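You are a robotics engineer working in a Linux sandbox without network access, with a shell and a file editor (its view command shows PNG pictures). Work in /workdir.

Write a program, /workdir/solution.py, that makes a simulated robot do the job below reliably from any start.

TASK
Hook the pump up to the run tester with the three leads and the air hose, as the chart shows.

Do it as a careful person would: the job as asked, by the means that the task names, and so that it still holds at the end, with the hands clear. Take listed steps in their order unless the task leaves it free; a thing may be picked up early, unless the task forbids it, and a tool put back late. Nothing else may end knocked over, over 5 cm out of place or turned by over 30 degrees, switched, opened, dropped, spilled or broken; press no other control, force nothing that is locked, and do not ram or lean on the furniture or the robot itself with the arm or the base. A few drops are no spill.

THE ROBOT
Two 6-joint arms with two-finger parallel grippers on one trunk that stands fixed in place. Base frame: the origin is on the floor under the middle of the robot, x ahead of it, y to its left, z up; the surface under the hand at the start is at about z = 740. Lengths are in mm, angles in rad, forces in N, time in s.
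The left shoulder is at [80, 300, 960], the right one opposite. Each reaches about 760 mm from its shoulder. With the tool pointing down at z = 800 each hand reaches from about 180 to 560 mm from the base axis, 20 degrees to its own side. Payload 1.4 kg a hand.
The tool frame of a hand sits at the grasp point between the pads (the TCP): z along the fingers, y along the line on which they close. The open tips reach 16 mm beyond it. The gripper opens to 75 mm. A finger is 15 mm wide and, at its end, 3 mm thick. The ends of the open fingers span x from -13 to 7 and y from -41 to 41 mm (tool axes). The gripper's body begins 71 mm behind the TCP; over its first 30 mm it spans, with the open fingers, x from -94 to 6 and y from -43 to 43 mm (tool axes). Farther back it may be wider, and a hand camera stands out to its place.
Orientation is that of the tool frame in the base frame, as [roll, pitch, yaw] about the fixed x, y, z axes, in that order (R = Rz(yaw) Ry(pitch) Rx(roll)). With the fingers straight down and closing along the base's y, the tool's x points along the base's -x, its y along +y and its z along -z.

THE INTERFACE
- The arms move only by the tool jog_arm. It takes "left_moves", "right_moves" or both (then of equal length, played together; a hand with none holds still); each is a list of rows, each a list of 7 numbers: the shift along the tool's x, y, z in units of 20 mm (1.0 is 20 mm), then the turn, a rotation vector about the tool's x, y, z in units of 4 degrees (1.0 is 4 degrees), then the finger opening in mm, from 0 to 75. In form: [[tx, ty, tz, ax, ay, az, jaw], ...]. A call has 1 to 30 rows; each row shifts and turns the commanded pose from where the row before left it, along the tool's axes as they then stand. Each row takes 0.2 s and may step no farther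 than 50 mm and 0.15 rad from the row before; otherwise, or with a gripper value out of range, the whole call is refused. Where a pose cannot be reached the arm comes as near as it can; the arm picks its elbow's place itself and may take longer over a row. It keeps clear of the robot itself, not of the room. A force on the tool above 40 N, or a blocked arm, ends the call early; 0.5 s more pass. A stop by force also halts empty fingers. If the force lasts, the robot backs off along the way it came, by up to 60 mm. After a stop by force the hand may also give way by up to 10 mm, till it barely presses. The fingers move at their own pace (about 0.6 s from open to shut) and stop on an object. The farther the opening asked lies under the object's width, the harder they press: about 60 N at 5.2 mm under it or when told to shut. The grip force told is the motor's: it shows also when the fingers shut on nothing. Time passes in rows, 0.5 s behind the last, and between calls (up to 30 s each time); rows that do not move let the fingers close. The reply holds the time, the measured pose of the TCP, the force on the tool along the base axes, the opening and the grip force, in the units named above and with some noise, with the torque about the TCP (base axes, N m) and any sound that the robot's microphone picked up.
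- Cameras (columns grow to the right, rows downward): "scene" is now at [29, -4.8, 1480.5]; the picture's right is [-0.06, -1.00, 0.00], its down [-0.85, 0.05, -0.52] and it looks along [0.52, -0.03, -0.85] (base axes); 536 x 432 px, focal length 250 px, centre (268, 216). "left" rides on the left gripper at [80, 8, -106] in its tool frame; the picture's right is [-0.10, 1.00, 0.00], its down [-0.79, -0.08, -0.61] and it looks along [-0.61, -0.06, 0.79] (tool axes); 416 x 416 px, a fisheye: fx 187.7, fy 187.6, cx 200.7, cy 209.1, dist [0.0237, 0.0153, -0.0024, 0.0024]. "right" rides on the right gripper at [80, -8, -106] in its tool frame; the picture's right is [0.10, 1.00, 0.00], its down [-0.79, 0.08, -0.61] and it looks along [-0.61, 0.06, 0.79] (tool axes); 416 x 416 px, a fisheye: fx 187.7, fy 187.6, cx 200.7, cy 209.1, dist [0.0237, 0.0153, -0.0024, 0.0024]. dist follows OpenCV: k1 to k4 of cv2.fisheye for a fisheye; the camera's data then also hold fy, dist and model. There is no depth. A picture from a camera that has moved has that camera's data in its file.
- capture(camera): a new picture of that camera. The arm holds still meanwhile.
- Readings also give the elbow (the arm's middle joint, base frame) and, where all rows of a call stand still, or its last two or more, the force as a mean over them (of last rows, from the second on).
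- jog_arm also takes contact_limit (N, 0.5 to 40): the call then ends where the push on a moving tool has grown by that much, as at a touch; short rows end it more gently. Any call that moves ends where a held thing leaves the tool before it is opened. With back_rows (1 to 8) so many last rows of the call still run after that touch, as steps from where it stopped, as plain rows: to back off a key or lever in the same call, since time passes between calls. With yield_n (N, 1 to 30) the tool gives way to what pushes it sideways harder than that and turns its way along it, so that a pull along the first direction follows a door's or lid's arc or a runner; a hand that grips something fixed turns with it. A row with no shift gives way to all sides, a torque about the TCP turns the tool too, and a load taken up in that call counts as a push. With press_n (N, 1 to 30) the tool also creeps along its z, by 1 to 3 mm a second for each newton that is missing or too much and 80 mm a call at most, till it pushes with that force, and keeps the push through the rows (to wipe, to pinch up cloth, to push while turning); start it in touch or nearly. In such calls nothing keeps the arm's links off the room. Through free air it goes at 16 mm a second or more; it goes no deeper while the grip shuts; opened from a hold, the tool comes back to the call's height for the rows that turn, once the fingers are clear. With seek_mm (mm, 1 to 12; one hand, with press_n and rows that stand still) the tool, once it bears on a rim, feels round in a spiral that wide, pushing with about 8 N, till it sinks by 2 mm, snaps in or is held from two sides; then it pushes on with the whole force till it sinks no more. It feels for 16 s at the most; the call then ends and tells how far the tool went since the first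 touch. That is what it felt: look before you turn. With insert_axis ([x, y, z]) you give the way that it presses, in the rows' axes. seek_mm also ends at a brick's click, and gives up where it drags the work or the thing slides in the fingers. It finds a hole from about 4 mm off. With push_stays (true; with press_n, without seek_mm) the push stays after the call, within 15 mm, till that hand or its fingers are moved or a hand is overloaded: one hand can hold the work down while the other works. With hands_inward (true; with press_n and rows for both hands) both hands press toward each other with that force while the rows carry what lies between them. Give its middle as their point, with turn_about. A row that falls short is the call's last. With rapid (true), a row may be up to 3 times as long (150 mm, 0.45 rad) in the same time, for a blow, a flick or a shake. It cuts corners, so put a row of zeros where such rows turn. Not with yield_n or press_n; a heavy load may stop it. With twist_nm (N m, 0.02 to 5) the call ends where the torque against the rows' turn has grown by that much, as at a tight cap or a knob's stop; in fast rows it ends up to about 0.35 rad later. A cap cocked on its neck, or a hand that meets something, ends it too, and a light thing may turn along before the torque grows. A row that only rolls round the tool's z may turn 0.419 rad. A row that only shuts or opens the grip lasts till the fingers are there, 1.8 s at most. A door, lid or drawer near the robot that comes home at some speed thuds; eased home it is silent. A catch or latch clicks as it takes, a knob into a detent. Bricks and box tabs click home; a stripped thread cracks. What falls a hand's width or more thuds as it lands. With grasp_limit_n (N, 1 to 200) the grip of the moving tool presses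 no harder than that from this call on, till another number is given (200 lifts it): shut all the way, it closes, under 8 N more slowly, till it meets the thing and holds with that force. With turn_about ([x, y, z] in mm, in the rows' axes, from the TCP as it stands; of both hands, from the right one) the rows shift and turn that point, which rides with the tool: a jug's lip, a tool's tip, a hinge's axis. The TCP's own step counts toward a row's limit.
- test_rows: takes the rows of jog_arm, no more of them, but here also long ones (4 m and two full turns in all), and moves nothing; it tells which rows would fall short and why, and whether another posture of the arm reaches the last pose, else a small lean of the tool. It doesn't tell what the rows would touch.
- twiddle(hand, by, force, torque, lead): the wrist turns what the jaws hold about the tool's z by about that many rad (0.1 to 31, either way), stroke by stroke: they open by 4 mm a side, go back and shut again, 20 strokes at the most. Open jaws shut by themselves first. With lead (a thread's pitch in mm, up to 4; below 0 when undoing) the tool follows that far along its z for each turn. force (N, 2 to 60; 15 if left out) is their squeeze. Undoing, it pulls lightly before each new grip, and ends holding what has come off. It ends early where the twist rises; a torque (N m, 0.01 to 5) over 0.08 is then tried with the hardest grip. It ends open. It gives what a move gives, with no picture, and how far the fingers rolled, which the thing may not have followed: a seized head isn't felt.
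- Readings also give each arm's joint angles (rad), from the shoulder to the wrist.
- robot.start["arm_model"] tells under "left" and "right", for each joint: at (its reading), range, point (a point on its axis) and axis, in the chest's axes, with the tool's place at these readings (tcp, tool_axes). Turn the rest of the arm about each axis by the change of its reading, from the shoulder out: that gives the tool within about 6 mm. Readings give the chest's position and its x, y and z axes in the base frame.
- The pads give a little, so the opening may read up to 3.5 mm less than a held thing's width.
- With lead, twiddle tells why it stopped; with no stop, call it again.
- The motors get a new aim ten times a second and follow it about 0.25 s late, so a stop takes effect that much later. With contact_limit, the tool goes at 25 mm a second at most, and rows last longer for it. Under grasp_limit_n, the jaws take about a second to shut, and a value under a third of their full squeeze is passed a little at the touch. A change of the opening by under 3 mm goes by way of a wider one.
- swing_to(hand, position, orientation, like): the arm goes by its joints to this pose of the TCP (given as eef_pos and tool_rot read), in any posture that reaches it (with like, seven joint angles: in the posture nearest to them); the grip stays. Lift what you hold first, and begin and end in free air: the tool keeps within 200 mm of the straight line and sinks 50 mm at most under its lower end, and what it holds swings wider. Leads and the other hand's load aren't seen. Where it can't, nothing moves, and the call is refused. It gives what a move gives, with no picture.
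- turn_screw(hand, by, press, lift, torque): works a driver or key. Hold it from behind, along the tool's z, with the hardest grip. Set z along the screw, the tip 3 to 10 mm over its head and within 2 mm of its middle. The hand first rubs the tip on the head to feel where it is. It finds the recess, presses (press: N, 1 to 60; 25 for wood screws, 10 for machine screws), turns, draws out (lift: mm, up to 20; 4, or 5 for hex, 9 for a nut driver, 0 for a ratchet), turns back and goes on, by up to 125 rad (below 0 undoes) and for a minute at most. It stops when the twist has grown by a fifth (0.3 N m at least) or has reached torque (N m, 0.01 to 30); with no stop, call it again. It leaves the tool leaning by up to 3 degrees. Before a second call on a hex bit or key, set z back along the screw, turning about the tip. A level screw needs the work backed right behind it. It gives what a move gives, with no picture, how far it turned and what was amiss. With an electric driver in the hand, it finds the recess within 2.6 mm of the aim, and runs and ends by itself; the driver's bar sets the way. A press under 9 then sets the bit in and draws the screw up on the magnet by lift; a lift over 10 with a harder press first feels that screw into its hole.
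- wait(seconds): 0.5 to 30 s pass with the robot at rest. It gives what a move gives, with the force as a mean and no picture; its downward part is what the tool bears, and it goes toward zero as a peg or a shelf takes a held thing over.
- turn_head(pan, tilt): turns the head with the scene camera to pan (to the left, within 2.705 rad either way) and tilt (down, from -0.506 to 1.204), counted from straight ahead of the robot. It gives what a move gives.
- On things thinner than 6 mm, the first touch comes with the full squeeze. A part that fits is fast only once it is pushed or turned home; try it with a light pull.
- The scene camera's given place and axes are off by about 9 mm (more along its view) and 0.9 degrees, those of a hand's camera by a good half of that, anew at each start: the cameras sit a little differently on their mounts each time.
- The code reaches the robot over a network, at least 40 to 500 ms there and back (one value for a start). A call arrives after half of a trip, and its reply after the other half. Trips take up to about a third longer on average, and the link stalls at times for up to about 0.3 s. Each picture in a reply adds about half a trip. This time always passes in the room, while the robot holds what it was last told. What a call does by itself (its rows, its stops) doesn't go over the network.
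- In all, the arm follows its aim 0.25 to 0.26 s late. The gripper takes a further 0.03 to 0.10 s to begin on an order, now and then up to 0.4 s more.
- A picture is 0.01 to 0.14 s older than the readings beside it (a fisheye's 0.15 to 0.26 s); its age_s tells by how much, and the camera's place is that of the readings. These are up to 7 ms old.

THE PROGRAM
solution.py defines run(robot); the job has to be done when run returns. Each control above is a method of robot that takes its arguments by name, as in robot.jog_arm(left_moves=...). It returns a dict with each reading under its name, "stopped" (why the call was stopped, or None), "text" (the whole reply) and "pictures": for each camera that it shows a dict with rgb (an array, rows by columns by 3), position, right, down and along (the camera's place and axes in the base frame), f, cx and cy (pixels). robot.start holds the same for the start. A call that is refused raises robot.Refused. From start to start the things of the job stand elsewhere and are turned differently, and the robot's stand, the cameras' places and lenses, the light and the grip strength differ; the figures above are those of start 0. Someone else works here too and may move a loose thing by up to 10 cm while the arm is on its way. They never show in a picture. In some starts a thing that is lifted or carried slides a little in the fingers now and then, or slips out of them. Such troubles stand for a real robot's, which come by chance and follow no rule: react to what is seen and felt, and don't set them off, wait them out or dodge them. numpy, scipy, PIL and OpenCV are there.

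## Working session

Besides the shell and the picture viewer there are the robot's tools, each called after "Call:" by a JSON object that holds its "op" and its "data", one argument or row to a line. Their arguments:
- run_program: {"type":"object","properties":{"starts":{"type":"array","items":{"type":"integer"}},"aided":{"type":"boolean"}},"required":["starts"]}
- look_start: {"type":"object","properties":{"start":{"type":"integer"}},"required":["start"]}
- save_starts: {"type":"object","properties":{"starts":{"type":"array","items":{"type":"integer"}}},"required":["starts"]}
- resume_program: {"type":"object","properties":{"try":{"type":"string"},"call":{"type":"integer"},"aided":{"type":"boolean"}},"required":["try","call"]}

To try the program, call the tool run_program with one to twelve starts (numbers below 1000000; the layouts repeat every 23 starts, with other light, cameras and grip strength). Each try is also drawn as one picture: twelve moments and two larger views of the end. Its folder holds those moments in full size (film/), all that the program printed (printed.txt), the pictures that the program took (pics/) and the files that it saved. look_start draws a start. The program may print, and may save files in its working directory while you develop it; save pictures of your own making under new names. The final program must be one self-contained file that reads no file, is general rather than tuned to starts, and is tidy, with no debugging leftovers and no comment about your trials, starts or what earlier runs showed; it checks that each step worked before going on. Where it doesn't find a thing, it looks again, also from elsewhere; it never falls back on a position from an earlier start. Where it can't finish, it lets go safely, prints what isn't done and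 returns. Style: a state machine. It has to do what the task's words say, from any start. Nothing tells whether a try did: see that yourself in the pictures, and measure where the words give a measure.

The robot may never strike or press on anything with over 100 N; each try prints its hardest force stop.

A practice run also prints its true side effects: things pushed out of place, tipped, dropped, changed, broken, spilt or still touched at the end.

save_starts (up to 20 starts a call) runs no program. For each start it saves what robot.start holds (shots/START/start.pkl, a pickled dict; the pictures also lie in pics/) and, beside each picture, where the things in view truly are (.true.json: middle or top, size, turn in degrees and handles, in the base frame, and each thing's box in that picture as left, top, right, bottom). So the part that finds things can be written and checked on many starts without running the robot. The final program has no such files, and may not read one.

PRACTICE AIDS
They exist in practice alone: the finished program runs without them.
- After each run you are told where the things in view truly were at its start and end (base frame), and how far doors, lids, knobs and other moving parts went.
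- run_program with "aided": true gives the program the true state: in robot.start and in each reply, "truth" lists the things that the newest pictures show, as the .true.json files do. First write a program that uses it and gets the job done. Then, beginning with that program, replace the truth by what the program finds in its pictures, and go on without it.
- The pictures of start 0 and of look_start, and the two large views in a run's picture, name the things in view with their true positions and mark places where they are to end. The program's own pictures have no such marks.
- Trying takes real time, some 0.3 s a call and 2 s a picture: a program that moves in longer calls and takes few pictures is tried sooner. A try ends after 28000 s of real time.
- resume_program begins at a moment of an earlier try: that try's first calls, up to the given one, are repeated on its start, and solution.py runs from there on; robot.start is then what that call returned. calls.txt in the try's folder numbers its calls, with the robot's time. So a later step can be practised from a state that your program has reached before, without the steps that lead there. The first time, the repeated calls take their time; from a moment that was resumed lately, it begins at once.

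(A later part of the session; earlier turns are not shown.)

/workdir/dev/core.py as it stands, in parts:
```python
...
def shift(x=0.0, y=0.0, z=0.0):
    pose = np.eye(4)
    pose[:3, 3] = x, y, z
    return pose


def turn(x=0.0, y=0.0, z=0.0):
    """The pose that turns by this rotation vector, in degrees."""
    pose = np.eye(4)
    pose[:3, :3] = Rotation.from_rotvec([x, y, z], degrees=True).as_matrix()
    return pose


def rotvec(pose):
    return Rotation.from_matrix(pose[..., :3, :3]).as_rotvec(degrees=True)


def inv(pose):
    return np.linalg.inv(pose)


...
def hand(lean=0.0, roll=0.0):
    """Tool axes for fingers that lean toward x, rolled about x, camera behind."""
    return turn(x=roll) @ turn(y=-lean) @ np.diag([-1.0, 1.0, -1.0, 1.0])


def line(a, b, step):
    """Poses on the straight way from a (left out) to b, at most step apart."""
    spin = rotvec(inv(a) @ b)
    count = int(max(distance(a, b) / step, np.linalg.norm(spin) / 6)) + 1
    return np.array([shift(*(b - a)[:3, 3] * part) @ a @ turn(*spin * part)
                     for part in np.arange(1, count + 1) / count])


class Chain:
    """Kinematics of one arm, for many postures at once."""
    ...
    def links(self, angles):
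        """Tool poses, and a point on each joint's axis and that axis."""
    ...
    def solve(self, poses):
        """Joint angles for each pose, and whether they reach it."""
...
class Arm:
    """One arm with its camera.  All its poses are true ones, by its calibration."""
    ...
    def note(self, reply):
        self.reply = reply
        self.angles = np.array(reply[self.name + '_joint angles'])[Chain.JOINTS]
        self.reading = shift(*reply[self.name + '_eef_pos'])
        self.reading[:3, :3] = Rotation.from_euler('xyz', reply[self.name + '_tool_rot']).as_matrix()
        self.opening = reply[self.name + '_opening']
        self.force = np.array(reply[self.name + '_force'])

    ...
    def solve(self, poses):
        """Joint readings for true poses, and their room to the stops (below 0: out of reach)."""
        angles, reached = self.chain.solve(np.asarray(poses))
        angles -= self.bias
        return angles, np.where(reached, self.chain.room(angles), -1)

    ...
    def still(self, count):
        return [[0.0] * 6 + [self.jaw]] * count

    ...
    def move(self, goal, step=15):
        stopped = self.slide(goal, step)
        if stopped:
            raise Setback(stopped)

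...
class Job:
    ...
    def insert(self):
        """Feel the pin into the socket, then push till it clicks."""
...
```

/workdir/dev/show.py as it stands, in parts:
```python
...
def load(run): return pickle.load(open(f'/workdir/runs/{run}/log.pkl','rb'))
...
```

```bash
cd /workdir; ls runs | tail -20; ls runs/011_start1 | head; sed -n 1,200p runs/011_start1/out.txt | cut -c1-170
```

```text
004_start4
004_start5
004_start6
004_start7
004_start8
004_start9
005_start0
006_start0
007_start0
007_start13
007_start17
007_start3
007_start7
007_start9
008_start1
009_start1
010_start1
011_start0
011_start1
011_start4
calls.txt
film
film.png
log.pkl
out.txt
pics
printed.txt
solution.py
== find_panels #0 t=0 real=0 
== calibrate #5 t=9 real=11 
  left 7 [-0.1 -0.5  0.2 -3.4 -0.6  3.8  2.8 -3.6  5.3 -0.3  0.2  0.4  2.7] [545.4 317.5 799.8 | -0.1 0.0 0.0] [0.2 0.4 0.1 0.1 0.4 0.2]
  right 6 [-0.5 -0.2  0.7  0.6 -1.8  0.   2.7 -2.7  3.7 -0.3  0.1 -0.4  1.4] [524.3 35.0 801.1 | 0.2 0.0 0.0] [0.2 0.2 0.8 0.4 0.2 1.1]
== survey #47 t=88 real=111 
  aim red lead [454.5 209.1 746.5 | -100.0 0.0 0.0] left
== inspect #48 t=88 real=116 red lead
  plan move left cost 33 plug [465.3 204.2 746.5 | -101.0 0.0 0.0] open 21.0 lean 0 gx -12.0 -> [362.0 280.0 746.5 | -60.0 0.0 0.0]
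== pick #51 t=100 real=126 red lead
   < 56 jog_arm {'contact_limit': 7} ["stopped in row 8 (left hand): the force on the tool changed by as much as was asked; the commanded pose now lies on the row's line,
  touch [-2.6  1.7  0. ] [ 0.4 -0.  -0.3]
  opening 11.0 grasp [-12.0 0.0 9.5 | 180.0 0.0 180.0]
== lay_down #58 t=112 real=138 red lead
   < 61 jog_arm {'contact_limit': 7} ["stopped in row 6 (left hand): the force on the tool changed by as much as was asked; the commanded pose now lies on the row's line,
  touch [-0.4 -0.6  0.3] [ 0.1  0.2 -0.2]
== survey #63 t=121 real=156 red lead
  aim red lead [346.0 277.5 746.5 | -77.0 0.0 0.0] left
== inspect #65 t=126 real=164 red lead
  plan plug left cost -4 plug [354.1 272.4 746.5 | -80.0 0.0 0.0] open 24.0 lean 47 gx -23.7 -> 
== pick #67 t=131 real=171 red lead
   < 73 jog_arm {'contact_limit': 7} ["stopped in row 8 (left hand): the force on the tool changed by as much as was asked; the commanded pose now lies on the row's line,
  touch [ 1.3 -0.1 -0.8] [-0.  -0.3 -0.6]
  opening 11.1 grasp [-23.6 0.0 9.5 | 180.0 47.3 180.0]
== present #75 t=149 real=191 red lead
  match 0.99
  socket [544.8 317.3 801.5 | -0.1 0.0 0.0] d [-0.6 -0.2  1.7] rise -1.0
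== insert #78 t=156 real=209 red lead
   #79 [-16.2 0.4 1.3 | 0.1 -0.3 0.1] [-1.4 -0.4  0.2] 11.1
   #80 [-16.3 0.6 1.3 | 0.1 -0.3 0.1] [ 0.2 -0.1  0.8] 11.1
   #81 [-17.6 0.1 0.4 | -0.0 -0.2 -0.2] [-0.3  0.   0.4] 11.1
   #82 [-3.1 0.2 0.3 | -0.0 0.8 -0.1] [-6.   0.3  3.8] 11.1
   #83 [-0.2 0.4 0.5 | 0.0 2.6 -0.3] [-11.9  -0.3   8.9] 11.1
   < 84 jog_arm {} ['heard: snap']
   #84 [4.1 0.3 0.3 | 0.0 4.3 -0.4] [-15.9   0.7  12.5] 11.1
   #85 [3.2 0.1 -0.0 | -0.0 0.0 -0.2] [0.  0.1 2. ] 11.1
== release #85 t=168 real=232 red lead
== survey #87 t=171 real=235 red lead
  aim red lead [403.1 220.4 746.5 | -96.0 0.0 0.0] left
== inspect #89 t=174 real=242 red lead
  plan move left cost 35 plug [411.5 214.5 746.5 | -97.0 0.0 0.0] open 21.0 lean 0 gx -12.0 -> [390.0 105.0 746.5 | -30.0 0.0 0.0]
== pick #91 t=181 real=250 red lead
   < 95 jog_arm {'contact_limit': 7} ["stopped in row 7 (left hand): the force on the tool changed by as much as was asked; the commanded pose now lies on the row's line,
  touch [-2.8  1.   0.1] [0.6 0.1 0.2]
  opening 11.3 grasp [-12.0 0.0 9.5 | 180.0 0.0 180.0]
== lay_down #97 t=196 real=267 red lead
   < 100 jog_arm {'contact_limit': 7} ["stopped in row 6 (left hand): the force on the tool changed by as much as was asked; the commanded pose now lies on the row's line
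  touch [-0.8  2.1  1.5] [-0.5  0.7 -0. ]
== survey #102 t=206 real=300 red lead
  aim red lead [374.3 107.6 746.5 | -50.0 0.0 0.0] left
== inspect #104 t=210 real=308 red lead
  plan move left cost 31 plug [382.4 101.5 746.5 | -51.0 0.0 0.0] open 21.0 lean 25 gx -18.8 -> [446.0 70.0 746.5 | -30.0 0.0 0.0]
== pick #106 t=217 real=317 red lead
   < 111 jog_arm {'contact_limit': 7} ["stopped in row 7 (left hand): the force on the tool changed by as much as was asked; the commanded pose now lies on the row's line
  touch [-0.8 -0.5 -0. ] [-0.1  0.2  0. ]
  opening 10.8 grasp [-18.8 0.0 11.0 | 180.0 25.0 180.0]
== lay_down #113 t=232 real=335 red lead
   < 116 jog_arm {'contact_limit': 7} ["stopped in row 5 (left hand): the force on the tool changed by as much as was asked; the commanded pose now lies on the row's line
  touch [ 0.1 -0.4  1.1] [-0.3  0.2 -0.1]
== survey #118 t=240 real=359 red lead
  aim red lead [437.3 74.8 746.5 | -39.0 0.0 0.0] left
== inspect #120 t=245 real=368 red lead
  plan move left cost 32 plug [445.4 72.1 746.5 | -40.0 0.0 0.0] open 21.0 lean 47 gx -23.7 -> [474.0 0.0 746.5 | -30.0 0.0 0.0]
== pick #123 t=256 real=382 red lead
   < 128 jog_arm {'contact_limit': 7} ["stopped in row 6 (left hand): the force on the tool changed by as much as was asked; the commanded pose now lies on the row's line
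  touch [-0.3 -0.1  0.2] [ 0.1 -0.3 -0.1]
  opening 11.1 grasp [-23.7 0.0 9.5 | 180.0 47.0 180.0]
== lay_down #130 t=271 real=399 red lead
   < 133 jog_arm {'contact_limit': 7} ["stopped in row 5 (left hand): the force on the tool changed by as much as was asked; the commanded pose now lies on the row's line
  touch [ 3.7 -3.8  1.3] [-0.1 -1.2 -0.3]
== survey #135 t=279 real=420 red lead
  aim red lead [471.5 -0.0 746.5 | -37.0 0.0 0.0] right
== inspect #137 t=285 real=429 red lead
  plan plug right cost -6 plug [458.6 3.9 746.5 | -40.0 0.0 0.0] open 24.0 lean 47 gx -23.7 -> 
== pick #140 t=298 real=442 red lead
   < 146 jog_arm {'contact_limit': 7} ["stopped in row 8 (right hand): the force on the tool changed by as much as was asked; the commanded pose now lies on the row's lin
  touch [1.2 1.1 2. ] [-0.1 -0.2 -0.2]
  opening 11.4 grasp [-23.3 0.0 9.5 | 180.0 47.2 180.0]
== present #148 t=316 real=461 red lead
  match 0.97
  socket [524.5 -1.9 802.4 | 0.2 0.0 0.0] d [ 0.1 -0.9  1.3] rise -2.25
== insert #151 t=320 real=475 red lead
   #152 [-17.6 0.2 0.0 | 0.5 -0.2 0.0] [-0.7 -0.5  0. ] 11.4
   #153 [-4.1 -0.5 0.0 | 0.5 1.0 -0.9] [-4.7 -1.9  3.4] 11.4
   #154 [-2.2 -1.0 0.3 | 1.3 2.2 -2.1] [-8.4 -2.6  4.4] 11.4
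   #155 [-1.2 -1.2 0.1 | 1.8 4.1 -3.5] [-15.   -4.7   9. ] 11.4
   #156 [-0.6 -1.8 0.3 | 2.3 5.9 -4.4] [-14.8  -3.4   9.1] 11.4
   #157 [-5.3 3.9 -0.1 | -0.6 -2.7 1.9] [ 6.   2.  -1.4] 11.4
   #158 [-29.6 0.3 -1.0 | 0.9 1.6 -1.4] [1.1 1.6 0.1] 11.4
   #159 [-24.5 -3.7 -0.7 | 0.0 1.0 -0.7] [0.  0.1 0.6] 11.4
   #160 [-18.1 -1.2 3.7 | 0.1 -0.0 0.2] [-0.1 -0.2 -0.3] 11.4
   #161 [-16.9 0.1 3.0 | -0.2 -0.0 -0.2] [-0.4 -1.  -0.2] 11.4
   #162 [-6.9 -0.1 0.2 | 0.4 1.4 -1.3] [-5.  -1.3  2.3] 11.4
   #163 [-2.6 -0.7 0.2 | 1.0 2.3 -2.1] [-8.1 -1.   4.7] 11.4
   #164 [-1.5 -1.2 0.3 | 1.5 4.2 -3.8] [-12.1  -3.1   6.4] 11.4
   #165 [-0.7 -1.6 0.2 | 2.0 5.7 -4.4] [-14.4  -3.    6.9] 11.4
   #166 [-5.3 3.8 -0.0 | -1.2 -2.6 1.8] [ 5.9  1.9 -1.8] 11.4
   #167 [-30.1 -1.9 -4.8 | 0.6 1.8 -1.0] [ 1.6  1.3 -0.2] 11.4
   #168 [-23.4 0.6 -1.4 | 0.3 0.6 -0.8] [-0.4  0.   0. ] 11.4
   #169 [-18.4 1.2 -1.7 | 0.2 -0.1 -0.1] [-0.8 -0.9  0.4] 11.4
   #170 [-17.4 -1.0 -2.5 | -0.1 -0.1 0.2] [-0.4  0.5 -0.1] 11.4
   #171 [-11.4 -0.6 -9.4 | 0.9 2.4 -0.7] [-5.6 -1.1  0. ] 11.4
   #172 [-22.0 -3.1 -10.1 | -0.1 0.7 -0.1] [ 1.5  0.5 -0.3] 11.4
   #173 [-20.2 1.7 -1.0 | 0.0 -0.2 0.1] [ 0.4 -1.1 -0.6] 11.4
   #174 [-16.3 5.0 5.4 | 0.0 -0.5 0.3] [ 3.2  1.8 -1.3] 11.4
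   #175 [-16.8 3.5 3.4 | -0.1 -0.5 0.2] [ 1.3 -0.7  0.8] 11.4
   #176 [-18.6 1.7 0.6 | -0.1 0.0 -0.1] [-0.8  0.1  0.5] 11.4
   #177 [-6.8 0.1 -0.1 | 0.2 1.1 -1.4] [-5.3 -2.   2.6] 11.4
   #178 [-2.4 -0.4 -0.1 | 0.7 2.4 -2.5] [-8.2 -1.7  5.4] 11.4
   #179 [-1.2 -1.1 -0.2 | 1.4 4.4 -3.8] [-12.5  -4.5   9.2] 11.4
   #180 [-0.2 -1.5 -0.6 | 1.9 5.9 -4.6] [-17.6  -5.5   9.4] 11.4
   #181 [-5.0 4.2 -0.6 | -0.8 -2.0 1.5] [ 6.8  2.  -2.1] 11.4
   #182 [-34.0 -3.5 -7.2 | 0.7 2.3 -1.5] [-0.1  0.2 -0.7] 11.4
   #183 [-22.2 -3.4 -0.2 | 0.2 0.5 -0.1] [-0.6 -0.1  0. ] 11.4
   #184 [-16.1 -2.4 4.3 | -0.1 -0.3 0.0] [-1.5 -0.9 -0.1] 11.4
   #185 [-17.6 -1.2 0.3 | 0.1 -0.4 0.2] [1.5 1.5 0.1] 11.4
   #186 [-6.7 -0.4 -0.7 | 0.8 1.1 -0.4] [-4.  -1.4  2.6] 11.4
   #187 [-2.4 -0.8 -0.4 | 1.3 2.3 -1.4] [-8.4 -3.1  4.2] 11.4
   #188 [-0.8 -1.5 -0.6 | 1.7 4.0 -2.8] [-11.5  -2.3   6.8] 11.4
   #189 [-0.2 -1.9 -0.7 | 2.2 5.7 -3.6] [-15.1  -2.6   9.6] 11.4
   #190 [-4.7 3.8 -0.8 | -0.9 -2.8 2.8] [ 6.9  2.1 -3.7] 11.4
   #191 [-33.8 -1.4 0.3 | 0.9 2.4 -1.8] [0.4 0.7 0.1] 11.3
   #192 [-23.7 -3.0 5.8 | -0.1 0.6 -1.0] [-0.5 -1.   1. ] 11.3
   #193 [-17.0 -1.5 4.4 | -0.1 -0.3 -0.0] [-1.3 -1.2  1.5] 11.3
   #194 [-16.9 0.0 5.2 | -0.1 0.1 -0.2] [-1.5 -1.5  0.3] 11.3
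   #195 [-7.3 -0.3 -0.3 | 0.6 2.2 -1.1] [-3.9 -1.5  1.4] 11.3
   #196 [-2.7 -0.6 -0.2 | 1.0 3.1 -2.0] [-8.2 -2.2  2.5] 11.3
   #197 [-1.4 -1.3 -0.4 | 1.5 4.9 -3.4] [-10.4  -3.2   5.5] 11.3
   #198 [-0.7 -1.9 -0.2 | 1.9 6.4 -4.2] [-13.8  -2.9   7.6] 11.3
   #199 [-5.7 4.1 -0.6 | -0.9 -1.8 2.3] [ 6.4  2.3 -3.1] 11.3
   #200 [-31.6 0.6 -4.4 | 0.7 1.5 -1.2] [ 0.5 -0.2  0.5] 11.3
   #201 [-23.0 -2.2 -3.3 | -0.0 0.5 -1.1] [-1.2 -1.8  0.1] 11.3
   #202 [-18.4 -1.1 -5.6 | -0.0 -0.1 -0.4] [-1.4 -1.1  0.8] 11.3
   #203 [-16.9 -0.3 -5.7 | -0.0 0.1 0.0] [ 1.1 -1.1 -0.7] 11.3
   #204 [-11.1 1.2 -13.6 | 1.2 2.6 -0.8] [-5.  -1.   0.6] 11.3
   #205 [-22.1 -1.8 -12.9 | 0.2 0.7 -0.1] [ 1.3  0.1 -1. ] 11.3
insert: the plug does not go home
== recover #205 t=410 real=672 red lead
== lay_down #206 t=412 real=676 red lead
   < 209 jog_arm {'contact_limit': 7} ["stopped in row 5 (right hand): the force on the tool changed by as much as was asked; the commanded pose now lies on the row's lin
  touch [-0.6  1.7  0.5] [-0.2 -0.3 -0.4]
== survey #211 t=420 real=696 red lead
  aim red lead [485.5 -80.8 746.5 | -75.0 0.0 0.0] left
== inspect #213 t=426 real=705 red lead
inspect: no view of the plug
== recover #213 t=426 real=705 red lead
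== survey #213 t=426 real=705 red lead
  aim purple lead [518.9 390.2 746.5 | -48.0 0.0 0.0] left
== inspect #214 t=426 real=710 purple lead
  plan plug left cost -5 plug [534.2 383.2 746.5 | -49.0 0.0 0.0] open 24.0 lean 47 gx -23.7 -> 
== pick #216 t=435 real=717 purple lead
   < 221 jog_arm {'contact_limit': 7} ["stopped in row 7 (left hand): the force on the tool changed by as much as was asked; the commanded pose now lies on the row's line
  touch [-0.5 -0.7  1.1] [ 0.2 -0.5 -0.3]
  opening 10.5 grasp [-23.5 0.0 9.5 | 180.0 47.6 180.0]
== present #223 t=451 real=733 purple lead
  match 0.98
  socket [544.4 262.1 801.8 | -0.1 0.0 0.0] d [-0.7  0.6  1.7] rise -1.0
== insert #226 t=457 real=750 purple lead
   #227 [-15.6 -0.2 2.4 | 0.0 -0.5 -0.1] [-0.5  0.   0.3] 10.5
   #228 [-17.4 -0.8 0.4 | -0.0 -0.0 -0.1] [ 0.1 -0.1 -0.4] 10.5
   #229 [-17.7 -0.4 -0.0 | -0.0 -0.0 -0.0] [0.4 0.8 0.6] 10.5
   #230 [-9.5 0.1 -1.6 | 0.1 1.8 0.2] [-9.3  0.4  6.8] 10.5
   #231 [-8.4 0.3 -1.2 | 0.1 4.1 0.6] [-15.3   1.7  13. ] 10.5
   #232 [-6.5 1.0 -10.2 | 0.1 6.8 1.0] [-14.4   0.6  11.9] 10.5
   #233 [-5.9 1.5 -11.7 | 0.2 8.6 1.2] [-19.3   1.1  15.3] 10.5
   #234 [-24.8 0.3 -10.8 | -0.0 0.7 0.2] [ 1.  -0.3 -0.1] 10.5
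   #235 [-20.3 0.7 -0.8 | 0.0 0.2 0.2] [-0.4  0.3  0. ] 10.5
   #236 [-18.0 0.1 2.0 | 0.1 0.3 0.1] [ 0.4 -0.6 -1.3] 10.5
   #237 [-7.2 -0.1 -1.7 | 0.2 2.4 0.4] [-3.9 -0.3  1.3] 10.5
   #238 [-5.1 0.6 -10.4 | 0.3 4.7 0.6] [-4.2  0.4 -0.9] 10.5
   #239 [-3.6 1.1 -10.1 | 0.4 6.7 0.8] [-8.5 -0.1  4.2] 10.5
   #240 [-2.2 1.2 -9.7 | 0.3 8.5 1.0] [-12.1   0.7   8.4] 10.5
   #241 [-21.0 -1.2 -0.7 | 0.0 0.1 0.0] [ 1.1 -0.3 -0.5] 10.5
   #242 [-20.0 -0.3 -0.4 | 0.1 0.0 0.0] [0.2 0.  0.6] 10.5
   #243 [-17.5 -0.5 -2.0 | 0.1 0.0 0.0] [0.  0.1 0.9] 10.5
   #244 [-17.4 0.0 -2.0 | 0.2 -0.0 0.0] [-1.5  0.   0.8] 10.5
   #245 [-17.2 0.0 -1.9 | 0.1 -0.0 -0.1] [-0.4 -0.4 -0.4] 10.5
   #246 [-4.8 0.6 -10.2 | -0.1 1.7 0.1] [-1.4 -0.1 -0.6] 10.5
   #247 [-3.8 1.0 -11.1 | -0.1 3.5 0.3] [-8.6  0.6  6.1] 10.5
   #248 [-2.5 1.3 -10.6 | -0.1 5.8 0.6] [-12.9   0.8  10.2] 10.5
   #249 [-1.3 1.3 -10.0 | -0.1 7.9 0.8] [-17.4   1.2  13.2] 10.5
   #250 [-18.4 -1.2 -7.8 | -0.4 -1.2 -0.2] [ 0.1  0.  -0.9] 10.5
   #251 [-22.4 1.2 -4.3 | -0.2 0.8 -0.1] [-0.5  0.  -0.5] 10.5
   #252 [-16.8 2.0 0.3 | 0.1 0.4 -0.1] [-0.5 -0.3 -1.5] 10.5
   #253 [-16.5 2.1 1.2 | -0.1 -0.0 -0.0] [ 0.2 -0.7 -0.8] 10.5
   #254 [-17.6 3.2 0.7 | 0.0 -0.1 -0.0] [0.9 0.  0. ] 10.5
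   #255 [-8.4 3.9 -5.7 | 0.0 1.4 0.1] [-3.8  0.5  1.2] 10.5
   #256 [-5.5 1.8 -9.5 | -0.4 3.7 -0.1] [-8.1 -0.4  4.2] 10.5
   #257 [-3.7 1.8 -8.9 | -0.5 5.6 0.1] [-12.1  -0.3   8.4] 10.5
   #258 [-1.8 1.9 -8.5 | -0.4 7.4 0.3] [-15.3   0.8  10.5] 10.5
   #259 [-18.2 1.6 0.4 | -0.5 -1.7 -0.2] [0.6 0.4 0.3] 10.5
   #260 [-23.0 0.2 -3.7 | 0.4 0.7 0.1] [-0.1  0.2 -0.8] 10.5
   #261 [-16.6 -3.4 1.7 | 0.2 -0.1 0.1] [-0.9  0.1  0.4] 10.5
   #262 [-16.6 -1.7 1.5 | 0.2 -0.0 0.1] [0.7 0.  0. ] 10.5
   #263 [-17.1 -2.8 1.5 | -0.0 -0.2 0.1] [ 0.   0.3 -0.4] 10.5
   #264 [-9.2 -2.9 -7.6 | -0.1 2.6 0.5] [-3.  -0.7  0.9] 10.5
   #265 [-9.5 -2.3 -17.7 | -0.3 5.4 0.7] [-5.5 -1.   0.7] 10.5
   #266 [-9.0 -2.5 -23.3 | -0.4 7.7 0.8] [-7.6  0.   1.1] 10.5
   #267 [2.6 -2.7 -27.4 | -0.3 7.7 0.6] [-2.  -1.2 -3. ] 10.5
   #268 [-23.7 -2.9 -7.3 | -0.5 0.3 -0.0] [1.1 0.3 0. ] 10.5
   #269 [-20.3 -0.4 4.6 | -0.0 -0.0 0.2] [-1.4 -0.5  0.1] 10.5
```

View /workdir/start0/pics/000_scene.png

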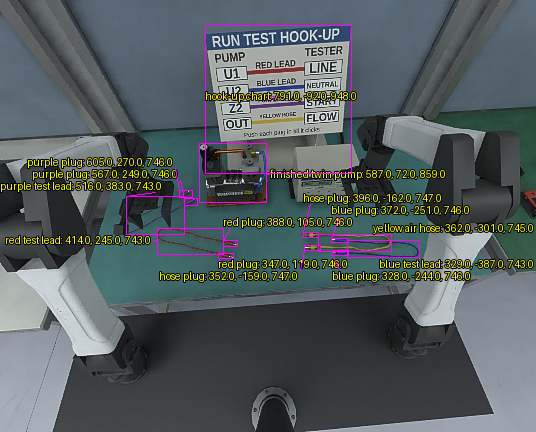

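```bash
cd /workdir; sed -n 148,158p runs/011_start1/calls.txt | cut -c1-300; ls shots | tr '\n' ' '; cat dev/mont.py; python3 - <<'E'
import pickle,numpy as np
np.set_printoptions(suppress=True,precision=3,linewidth=200)
s=pickle.load(open('/workdir/shots/1/start.pkl','rb'))
for k,v in s['arm_model']['left'].items(): print(k,np.array(v))
print(s['text'][:1500])
E
nproc; free -g
```

```text
148 315.7 s jog_arm
149 318.2 s jog_arm
150 319.8 s jog_arm
151 320.0 s capture
152 321.5 s jog_arm
153 323.9 s jog_arm
154 325.6 s jog_arm
155 327.3 s jog_arm
156 328.9 s jog_arm
157 331.9 s jog_arm
158 333.0 s jog_arm
0 1 10 11 12 13 14 15 16 17 18 19 2 20 21 22 3 4 5 6 7 8 9 import cv2, numpy as np
def mont(ims, cols, path, scale=1, labels=None, interp=cv2.INTER_CUBIC):
    ims=[cv2.resize(i,None,fx=scale,fy=scale,interpolation=interp) if scale!=1 else i.copy() for i in ims]
    ims=[cv2.cvtColor(i,cv2.COLOR_GRAY2BGR) if i.ndim==2 else i for i in ims]
    h=max(i.shape[0] for i in ims); w=max(i.shape[1] for i in ims)
    rows=(len(ims)+cols-1)//cols
    M=np.zeros((rows*h,cols*w,3),np.uint8)
    for k,i in enumerate(ims):
        i=np.ascontiguousarray(i)
        if labels: cv2.putText(i,str(labels[k]),(4,14),cv2.FONT_HERSHEY_SIMPLEX,0.5,(0,255,255),1,cv2.LINE_AA)
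        M[(k//cols)*h:(k//cols)*h+i.shape[0],(k%cols)*w:(k%cols)*w+i.shape[1]]=i
    cv2.imwrite(path,M)
at [-0.003  0.467  0.     1.608  1.086  1.564 -0.004]
range [[-2.583  3.019]
 [-1.536  2.059]
 [ 0.     0.   ]
 [ 0.035  3.054]
 [-1.536  1.536]
 [ 0.035  3.107]
 [-2.059  2.059]]
point [[ 60.  300.  -40.9]
 [ 80.  300.    0. ]
 [ 80.  300.    0. ]
 [198.7 300.5 235.8]
 [442.3 301.3 170.1]
 [480.4 301.5  95.4]
 [440.2 301.1  60.9]]
axis [[ 0.     0.    -1.   ]
 [-0.004  1.     0.   ]
 [ 0.     0.     0.   ]
 [-0.004  1.     0.   ]
 [-0.004  1.     0.   ]
 [ 1.     0.004 -0.018]
 [ 0.018  0.007  1.   ]]
slides [False False False False False False False]
tcp [393.8 300.3 -69.3]
tool_axes [[-1.     0.001  0.018]
 [ 0.     1.    -0.007]
 [-0.018 -0.007 -1.   ]]
t: 0.0
left_eef_pos: [393.7, 300.3, 890.6]
left_tool_rot: [-3.134, -0.019, 3.141]
left_force: [-0.3, 1.0, -0.2]
left_wrist_torque: [-0.03, 0.01, 0.0]
left_opening: 75.0
left_grasp_force: 0.0
left_joint angles: [-0.003, 0.466, 0.0, 1.607, 1.086, 1.564, -0.003]
left_elbow: [197.7, 298.2, 1195.1]
right_eef_pos: [397.9, -297.9, 882.9]
right_tool_rot: [3.138, 0.0, -3.133]
right_force: [0.9, -0.1, -0.4]
right_wrist_torque: [-0.02, 0.0, 0.02]
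right_opening: 75.2
right_grasp_force: 0.1
right_joint angles: [0.005, 0.473, 0.0, 1.628, 1.042, 1.567, -0.003]
right_elbow: [198.5, -297.5, 1195.0]
chest position: [0.2, 0.0, 960.0]
chest axes: [[1.0, 0.0, 0.0], [0.0, 1.0, 0.0], [0.0, 0.0, 1.0]]
head pan, tilt: [0.08, 0.956]
2
               total        used        free      shared  buff/cache   available
Mem:               3           0           3           0           0           3
Swap:              0           0           0
```

```bash
cd /workdir; python3 - <<'E'
import cv2,glob,json,numpy as np,sys,os
sys.path.insert(0,'dev')
ims=[]
for d in sorted(glob.glob('shots/*'),key=lambda p:int(p.split('/')[1])):
    f=glob.glob(d+'/pics/*scene.png')[0]
    t=json.load(open(f.replace('.png','.true.json')))
    t=t if isinstance(t,list) else t.get('things',t)
    c=[x for x in t if 'chart' in x['name']][0]
    b=[v for k,v in c.items() if 'box' in k][0]
    im=cv2.imread(f)[max(0,int(b[1])):int(b[3]),int(b[0]):int(b[2])]
    im=cv2.resize(im,(200,170)); cv2.putText(im,d.split('/')[1],(2,165),0,0.5,(0,0,255),2); ims.append(im)
while len(ims)%6: ims.append(ims[0]*0)
cv2.imwrite('v/a.png',np.vstack([np.hstack(ims[i:i+6]) for i in range(0,len(ims),6)]))
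print(len(ims))
E
```

```text
Traceback (most recent call last):
  File "<stdin>", line 8, in <module>
IndexError: list index out of range
```

```bash
cd /workdir; python3 - <<'E'
import cv2,glob,json,numpy as np,sys,os
ims=[]
for d in sorted(glob.glob('shots/*'),key=lambda p:int(p.split('/')[1])):
    f=glob.glob(d+'/pics/*scene.png')[0]
    im=cv2.imread(f)[0:170,130:410]
    im=cv2.resize(im,None,fx=1.0,fy=1.0); cv2.putText(im,d.split('/')[1],(2,165),0,0.5,(0,0,255),2); ims.append(im)
while len(ims)%5: ims.append(ims[0]*0)
cv2.imwrite('v/a.png',np.vstack([np.hstack(ims[i:i+5]) for i in range(0,len(ims),5)]))
print(len(ims))
E
```

```text
25
```

View /workdir/v/a.png

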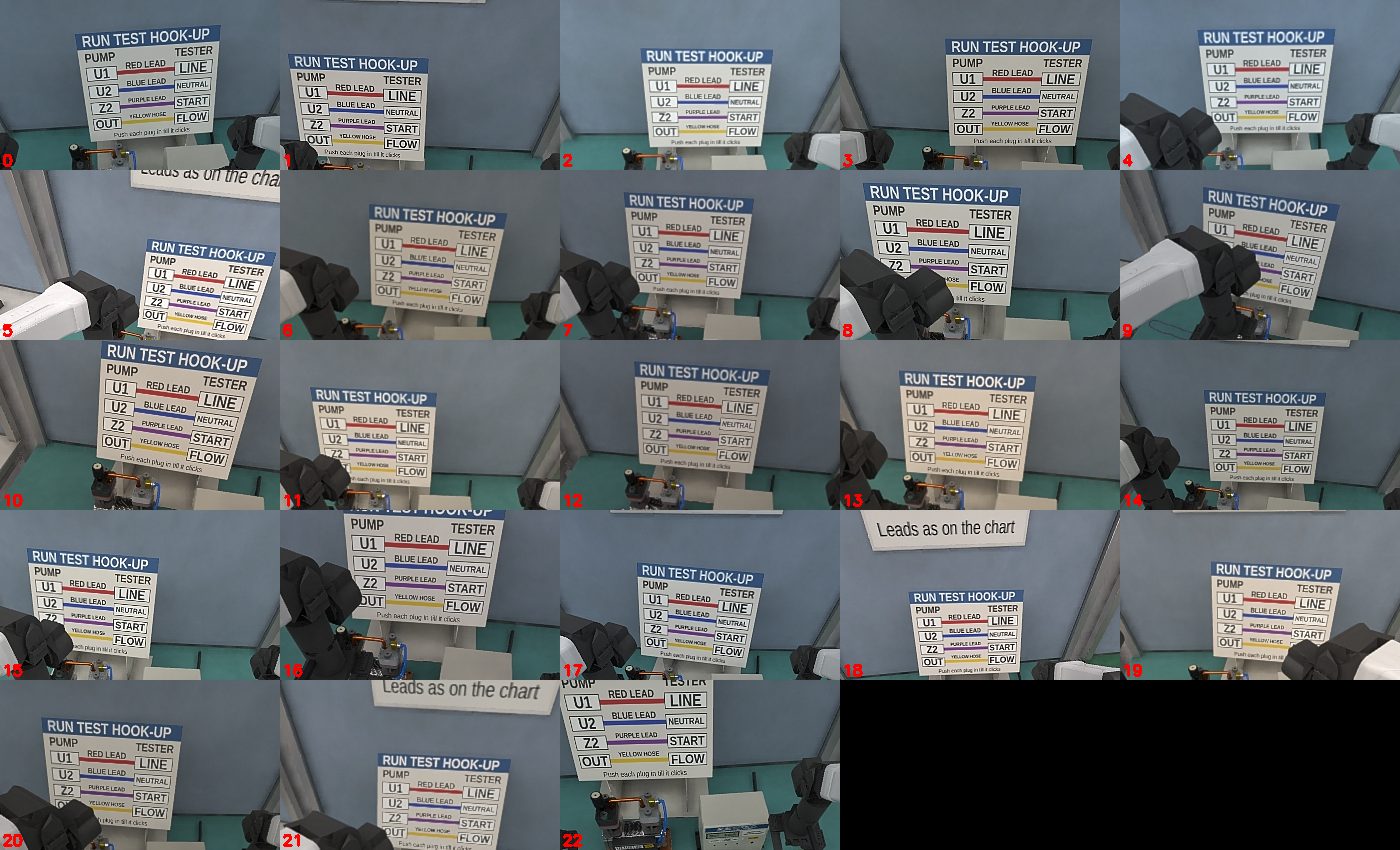

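```bash
cd /workdir; cat > dev/exp_k.py <<'E'
from harness import *
from core import *
def main(robot):
    L=[]
    for name in ('right','left'):
        arm=Arm(robot,name,None)
        if L: arm.note(last)
        cmd=[arm.reading.copy()]
        jog0=arm.jog
        def jog(rows,tag='',**o):
            for r in rows: cmd[0]=cmd[0]@shift(*np.array(r[:3])*20)@turn(*np.array(r[3:6])*4)
            st=jog0(rows,**o)
            L.append(dict(name=name,tag=cur[0],cmd=cmd[0].copy(),q=arm.angles,pose=arm.reading.copy(),F=arm.force,T=np.array(arm.reply[name+'_wrist_torque']),stopped=st))
            return st
        arm.jog=jog; cur=['go']
        arm.jaw=0.
        base=shift(400,arm.side*200,800)@hand(47)
        arm.move(base,25)
        cur[0]='free'
        def rel(T):
            goal=shift(*T[:3,3])@cmd[0]; goal[:3,:3]=T[:3,:3]@goal[:3,:3]
            P=line(cmd[0],goal,4); st=inv(np.array([cmd[0],*P[:-1]]))@P
            arm.jog(np.column_stack([st[:,:3,3]/20,rotvec(st)/4,np.zeros(len(st))]).tolist()+arm.still(3))
        for T in (shift(10),shift(10),shift(-1),shift(-1),shift(-2),shift(-16),shift(y=10),shift(y=-1),shift(y=-2),shift(y=-7),shift(z=10),shift(z=-1),shift(z=-2),shift(z=-7),turn(x=4),turn(x=-4),turn(y=4),turn(y=-4),turn(z=4),turn(z=-4)): rel(T)
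        cur[0]='down'; rel(shift(z=-40)); rel(shift(z=-10))
        cur[0]='press'
        for T in (shift(z=-8),shift(z=-8),shift(8),shift(-16),shift(8),shift(y=8),shift(y=-16),shift(y=8),turn(x=4),turn(x=-8),turn(x=4),turn(y=3),turn(y=-6),turn(y=3),turn(z=5),turn(z=-10),turn(z=5)): rel(T)
        cur[0]='up'; rel(shift(z=100))
        last=arm.reply
    pickle.dump((L,robot.start['arm_model'],robot.start['chest position']),open('k.pkl','wb'))
E
cat > solution.py <<'F'
import sys; sys.path.insert(0,'/workdir/dev')
import exp_k
def run(robot): exp_k.main(robot)
F
python3 - <<'E'
import json,glob
for s in (3,6,9,10,11,12):
    t=json.load(open(glob.glob(f'/workdir/shots/{s}/pics/*scene.true.json')[0]))
    t=t if isinstance(t,list) else list(t.values())[0]
    print(s,[(x['name'][:8],[round(a) for a in x.get('middle',x.get('top',[0]))][:2]) for x in t if 'pump' in x['name'] or 'plug' in x['name']])
E
```

```text
Traceback (most recent call last):
  File "<stdin>", line 5, in <module>
TypeError: 'float' object is not iterable
```

Call:
{"op": "run_program", "data": {
  "starts": [1,3,6]
}}

```text
start 1: the program ran to its end; ended at 155 s after 82 calls; force stops 2, the hardest at 47 N; side effects: none; picture: runs/012_start1/film.png
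truly, at the start (base frame, mm): red test lead middle [458.0, 363.0, 743.0]; red plug middle [410.0, 228.0, 746.0], turned -11.0 degrees; red plug middle [453.0, 220.0, 746.0], turned -11.0 degrees; blue test lead middle [412.0, -260.0, 743.0]; blue plug middle [344.0, -134.0, 746.0], turned 19.0 degrees; blue plug middle [386.0, -120.0, 746.0], turned 19.0 degrees; purple test lead middle [467.0, 535.0, 743.0]; purple plug middle [459.0, 392.0, 746.0], turned 1.0 degrees; purple plug middle [503.0, 396.0, 746.0], turned 6.0 degrees; yellow air hose middle [382.0, -113.0, 745.0]; hose plug middle [331.0, 21.0, 747.0], turned 12.0 degrees; hose plug middle [374.0, 30.0, 747.0], turned 12.0 degrees; finished twin pump middle [587.0, 272.0, 859.0], turned -90.0 degrees; hook-up chart middle [788.0, 231.0, 948.0], turned -90.0 degrees
truly, at the end (base frame, mm): red test lead middle [458.0, 363.0, 743.0]; red plug middle [410.0, 228.0, 746.0], turned -11.0 degrees; red plug middle [453.0, 220.0, 746.0], turned -11.0 degrees; blue test lead middle [412.0, -260.0, 743.0]; blue plug middle [344.0, -134.0, 746.0], turned 19.0 degrees; blue plug middle [386.0, -120.0, 746.0], turned 21.0 degrees; purple test lead middle [467.0, 535.0, 743.0]; purple plug middle [459.0, 392.0, 746.0], turned 1.0 degrees; purple plug middle [503.0, 396.0, 746.0], turned 6.0 degrees; yellow air hose middle [382.0, -113.0, 745.0]; hose plug middle [331.0, 21.0, 747.0], turned 12.0 degrees; hose plug middle [374.0, 30.0, 747.0], turned 12.0 degrees; finished twin pump middle [587.0, 272.0, 859.0], turned -90.0 degrees; hook-up chart middle [788.0, 231.0, 948.0], turned -90.0 degrees

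start 3: the program ran to its end; ended at 143 s after 82 calls; force stops 2, the hardest at 48 N; side effects: none; picture: runs/012_start3/film.png
truly, at the start (base frame, mm): red test lead middle [386.0, 404.0, 743.0]; red plug middle [388.0, 261.0, 746.0], turned 9.0 degrees; red plug middle [431.0, 268.0, 746.0], turned 9.0 degrees; blue test lead middle [397.0, -277.0, 743.0]; blue plug middle [342.0, -152.0, 746.0], turned 38.0 degrees; blue plug middle [382.0, -136.0, 746.0], turned 11.0 degrees; purple test lead middle [469.0, 252.0, 743.0]; purple plug middle [427.0, 114.0, 746.0], turned -8.0 degrees; purple plug middle [471.0, 108.0, 746.0], turned -8.0 degrees; yellow air hose middle [396.0, -328.0, 746.0]; hose plug middle [462.0, -200.0, 748.0], turned -41.0 degrees; hose plug middle [497.0, -227.0, 747.0], turned -36.0 degrees; finished twin pump middle [587.0, 122.0, 859.0], turned -90.0 degrees
truly, at the end (base frame, mm): red test lead middle [386.0, 404.0, 743.0]; red plug middle [388.0, 261.0, 746.0], turned 9.0 degrees; red plug middle [431.0, 268.0, 746.0], turned 9.0 degrees; blue test lead middle [397.0, -277.0, 743.0]; blue plug middle [342.0, -152.0, 746.0], turned 37.0 degrees; blue plug middle [382.0, -136.0, 746.0], turned 11.0 degrees; purple test lead middle [469.0, 252.0, 743.0]; purple plug middle [427.0, 114.0, 746.0], turned -8.0 degrees; purple plug middle [471.0, 108.0, 746.0], turned -8.0 degrees; yellow air hose middle [396.0, -328.0, 746.0]; hose plug middle [462.0, -200.0, 748.0], turned -41.0 degrees; hose plug middle [497.0, -227.0, 747.0], turned -36.0 degrees; finished twin pump middle [587.0, 122.0, 859.0], turned -90.0 degrees; hook-up chart middle [808.0, -46.0, 948.0], turned -85.0 degrees

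start 6: the program ran to its end; ended at 162 s after 82 calls; force stops 2, the hardest at 44 N; side effects: none; picture: runs/012_start6/film.png
truly, at the start (base frame, mm): red test lead middle [346.0, 257.0, 743.0]; red plug middle [376.0, 117.0, 746.0], turned 21.0 degrees; red plug middle [417.0, 133.0, 746.0], turned 21.0 degrees; blue test lead middle [374.0, -310.0, 743.0]; blue plug middle [304.0, -179.0, 746.0], turned 22.0 degrees; blue plug middle [344.0, -177.0, 746.0], turned 23.0 degrees; purple test lead middle [414.0, 360.0, 743.0]; purple plug middle [402.0, 217.0, 746.0], turned 4.0 degrees; purple plug middle [446.0, 220.0, 746.0], turned 4.0 degrees; yellow air hose middle [400.0, -221.0, 745.0]; hose plug middle [342.0, -92.0, 747.0], turned 15.0 degrees; hose plug middle [385.0, -78.0, 747.0], turned 15.0 degrees; finished twin pump middle [537.0, 172.0, 859.0], turned -90.0 degrees
truly, at the end (base frame, mm): red test lead middle [346.0, 257.0, 743.0]; red plug middle [376.0, 117.0, 746.0], turned 21.0 degrees; red plug middle [417.0, 133.0, 746.0], turned 21.0 degrees; blue test lead middle [374.0, -310.0, 743.0]; blue plug middle [304.0, -179.0, 746.0], turned 22.0 degrees; blue plug middle [344.0, -177.0, 746.0], turned 23.0 degrees; purple test lead middle [414.0, 366.0, 743.0]; purple plug middle [401.0, 230.0, 746.0], turned 4.0 degrees; purple plug middle [446.0, 220.0, 746.0], turned 4.0 degrees; yellow air hose middle [400.0, -221.0, 745.0]; hose plug middle [341.0, -92.0, 747.0], turned 15.0 degrees; hose plug middle [385.0, -78.0, 747.0], turned 15.0 degrees; finished twin pump middle [537.0, 172.0, 859.0], turned -90.0 degrees; hook-up chart middle [767.0, -19.0, 948.0], turned -98.0 degrees
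```

```bash
cd /workdir; cat > dev/ana_k.py <<'E'
import sys; sys.path.insert(0,'/workdir/dev')
from harness import *
from core import *
np.set_printoptions(precision=2)
L,model,chest=pickle.load(open(sys.argv[1],'rb'))
for name in ('right','left')[:int(sys.argv[2])]:
    ch=Chain(model[name],np.array(chest))
    for e in L:
        if e['name']!=name: continue
        tool,pts,ax=ch.links(e['q']); tool,pts,ax=tool[0],pts[0],ax[0]
        J=np.hstack([np.cross(ax,tool[:3,3]-pts)/1000,ax])
        tau=J@np.r_[e['F'],e['T']]
        drift=e['pose']@inv(tool)
        qc=ch.solve(np.array([inv(drift)@e['cmd']]))[0][0]
        print(f"{e['tag']:6}",e['pose'][:3,3].round(1),'F',e['F'],'dq',np.degrees(qc-e['q']),'tau',tau,e['stopped'] and 'STOP' or '')
E
python3 dev/ana_k.py runs/012_start1/k.pkl 1
```

```text
go     [ 400.3 -200.2  802.1] F [ 1.  -1.1  1.2] dq [ 0.14  0.46 -0.24  0.18  0.24 -0.01] tau [-0.46 -0.44 -0.49 -0.22  0.22 -0.05] 
free   [ 409.3 -199.4  800.9] F [-1.8  0.1 -0.7] dq [-0.16  0.23 -0.39  0.46 -0.11 -0.32] tau [ 0.21  0.47  0.83  0.39 -0.09  0.02] 
free   [ 419.8 -199.4  802.6] F [-1.2  0.9  0.1] dq [-0.19  0.54 -0.39  0.36 -0.27 -0.37] tau [ 0.39  0.06  0.27  0.11 -0.16  0.1 ] 
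free   [ 419.7 -199.1  802.6] F [-0.3  0.5 -0.3] dq [-0.15  0.4  -0.19  0.32 -0.16 -0.26] tau [ 0.2   0.14  0.14  0.08 -0.08  0.01] 
free   [ 419.  -199.1  802.3] F [ 1.   0.2 -0.6] dq [-0.11  0.3  -0.03  0.16 -0.1  -0.25] tau [-0.02  0.05 -0.25 -0.11 -0.02  0.  ] 
free   [ 416.8 -200.2  800.6] F [ 0.7  0.7 -0.1] dq [ 0.06 -0.02 -0.07  0.35 -0.02 -0.11] tau [ 0.14 -0.07 -0.31 -0.12 -0.05  0.04] 
free   [ 400.3 -200.7  798.8] F [ 0.1 -0.3 -1.1] dq [ 0.21 -0.34  0.03  0.23  0.29  0.23] tau [-0.06  0.38  0.31  0.17 -0.02 -0.04] 
free   [ 399.6 -190.4  800.6] F [-0.6 -1.3  0.4] dq [ 0.14  0.19 -0.51  0.76  0.33  0.21] tau [-0.39  0.06  0.36  0.18  0.19 -0.05] 
free   [ 399.7 -191.   800.3] F [-0.2 -0.1  0.3] dq [ 0.03  0.07 -0.43  0.75  0.16  0.04] tau [ 0.01 -0.03  0.05  0.04 -0.02 -0.01] 
free   [ 400.2 -192.2  800.7] F [-1.3  0.6  0.2] dq [-0.1   0.05 -0.21  0.51  0.03 -0.1 ] tau [ 0.32  0.12  0.38  0.2  -0.13  0.03] 
free   [ 400.8 -199.8  799.4] F [0.3 1.  0.3] dq [-0.   -0.33  0.14  0.2  -0.07 -0.22] tau [ 0.28 -0.19 -0.34 -0.16 -0.12  0.06] 
free   [ 399.5 -200.8  808.4] F [ 0.  -0.3 -0.6] dq [ 0.12 -0.32 -0.32  0.69  0.08 -0.12] tau [-0.1   0.21  0.2   0.1   0.02  0.  ] 
free   [ 399.5 -200.9  808.4] F [ 0.   1.1 -1.7] dq [ 0.1  -0.07 -0.37  0.59 -0.01 -0.15] tau [ 0.4   0.53  0.33  0.18 -0.24  0.02] 
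free   [ 400.1 -200.5  807.3] F [-0.3  0.4  1.1] dq [ 0.07  0.03 -0.15  0.26 -0.03 -0.17] tau [ 0.17 -0.35 -0.26 -0.13 -0.06  0.03] 
free   [ 401.7 -199.2  802. ] F [ 0.1 -0.8  1.5] dq [-0.03  0.16  0.21 -0.04 -0.03 -0.19] tau [-0.3  -0.5  -0.34 -0.19  0.19 -0.02] 
free   [ 400.1 -200.   799.1] F [1.7 0.6 0.3] dq [-0.2  -0.29  0.33 -0.42 -0.4   0.05] tau [ 0.06 -0.35 -0.79 -0.36 -0.07  0.02] 
free   [ 399.5 -200.6  799.9] F [-0.3 -0.2  0.2] dq [ 0.14  0.08  0.03 -0.35  0.17 -0.18] tau [-0.02 -0.01  0.09  0.04  0.   -0.02] 
free   [ 398.4 -200.4  798.8] F [-0.5  0.6  0.1] dq [-0.18 -0.11 -0.23  0.1  -0.24  0.13] tau [ 0.26 -0.02  0.05  0.01 -0.11  0.02] 
free   [ 401.9 -200.8  801.6] F [ 0.  -0.5 -0.1] dq [ 0.28  0.12  0.27 -0.21  0.11 -0.13] tau [-0.18  0.07  0.11  0.06  0.08 -0.02] 
free   [ 399.1 -200.1  799.5] F [ 0.3  0.4 -0.2] dq [ 0.04 -0.02 -0.2   0.15  0.16 -0.15] tau [ 0.08 -0.01 -0.13 -0.06 -0.05  0.05] 
free   [ 398.9 -201.6  799.6] F [0.1 0.  0.8] dq [ 0.34  0.12 -0.53  0.57  0.49  0.42] tau [ 0.   -0.27 -0.24 -0.12  0.01 -0.01] 
down   [ 400.  -200.2  760.8] F [-0.3 -0.2  1. ] dq [ 0.04  0.2  -0.01 -0.22  0.05 -0.08] tau [-0.05 -0.25 -0.05 -0.06  0.05 -0.  ] 
down   [ 400.6 -200.7  757.8] F [-8.4 -1.2 13.5] dq [ 0.06  1.94 -0.52 -0.75 -0.13  0.01] tau [ 0.43 -2.67  0.89 -0.1   0.17 -0.07] 
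press  [ 400.4 -200.8  756.8] F [-17.   -2.1  27.3] dq [-0.37  3.63 -1.21 -1.09 -1.07  0.06] tau [ 1.   -5.56  1.66 -0.49  0.36 -0.13] 
press  [ 400.1 -200.3  758.8] F [-0.7  0.3  0.1] dq [-0.93  6.1  -2.1  -1.85 -2.09 -0.03] tau [ 0.18  0.13  0.26  0.14 -0.04 -0.05] STOP
press  [ 402.2 -202.   758. ] F [-9.6 -1.4  9.9] dq [-0.92  6.38 -3.37 -1.09 -1.88 -0.06] tau [ 0.45 -1.42  2.    0.38  0.15 -0.05] 
press  [ 396.3 -199.7  758.3] F [ 0.5 -0.6 -0.2] dq [-0.61  5.6  -1.46 -1.51 -1.72  0.12] tau [-0.21  0.01 -0.07 -0.03  0.08 -0.04] 
press  [ 397.3 -201.6  758.2] F [-7.2 -1.8  8. ] dq [-0.93  6.14 -2.86 -1.1  -2.19 -0.24] tau [ 0.09 -1.19  1.51  0.22  0.25 -0.06] 
press  [ 396.8 -198.8  758.2] F [-7.5 -2.7  8.5] dq [-0.69  6.25 -2.94 -1.52 -3.07  0.61] tau [-0.12 -1.21  1.69  0.31  0.37 -0.11] 
press  [ 397.9 -202.4  758.1] F [-5.   1.6  4.9] dq [-1.6   6.16 -2.24 -1.82 -1.44 -0.6 ] tau [ 0.98 -0.75  0.79  0.11 -0.28  0.08] 
press  [ 399.3 -200.4  758.6] F [-1.9 -1.5  2.1] dq [-0.64  6.18 -2.38 -1.56 -1.35  0.18] tau [-0.28 -0.23  0.57  0.14  0.18 -0.08] 
press  [ 399.9 -201.9  758.1] F [-3.6  0.   5.3] dq [-0.7   6.15 -2.19 -1.92 -1.96  0.49] tau [ 0.36 -1.    0.44 -0.07 -0.04 -0.02] 
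press  [ 401.  -199.5  759. ] F [-1.  -0.8  1.7] dq [-0.71  5.94 -2.02 -1.55 -1.58 -0.22] tau [-0.19 -0.37  0.13 -0.05  0.15  0.01] 
press  [ 401.7 -199.7  758.3] F [0.1 0.4 0.7] dq [-0.83  5.72 -1.88 -1.41 -1.8   0.35] tau [ 0.1  -0.29 -0.26 -0.16 -0.02  0.04] 
press  [ 402.4 -199.4  758.3] F [-3.6  0.3  3.1] dq [-0.85  5.44 -2.04 -0.5  -1.88  0.08] tau [ 0.39 -0.42  0.71  0.18 -0.07  0.08] 
press  [ 402.1 -199.3  758.2] F [ 0.9 -0.3  0.6] dq [-0.58  5.98 -1.62 -2.29 -1.31 -0.08] tau [-0.18 -0.35 -0.43 -0.23  0.08 -0.01] 
press  [ 403.1 -200.4  758.3] F [-1.1 -0.2  1.8] dq [-0.79  5.41 -1.84 -0.82 -2.2   0.12] tau [ 0.03 -0.41  0.07 -0.08  0.1  -0.05] 
press  [ 403.3 -200.6  758.2] F [ 0.1 -0.5  0.6] dq [-0.81  5.64 -1.56 -1.7  -2.32 -0.04] tau [-0.21 -0.18 -0.08 -0.07  0.13 -0.02] 
press  [ 402.7 -199.2  758.7] F [-0.9  0.   1. ] dq [-0.53  5.55 -1.99 -0.65 -1.16  0.36] tau [ 0.14 -0.17  0.14  0.01 -0.02 -0.04] 
press  [ 402.9 -200.4  758.2] F [-0.2 -0.6  0.2] dq [-0.79  5.62 -1.56 -1.76 -2.23 -0.12] tau [-0.21  0.02  0.14  0.05  0.11 -0.01] 
up     [ 394.7 -200.1  853.1] F [ 0.6 -0.3 -0.1] dq [-1.21  5.13 -0.85 -2.82 -1.92 -0.15] tau [-0.16 -0.04 -0.15 -0.09  0.1  -0.04] 
```

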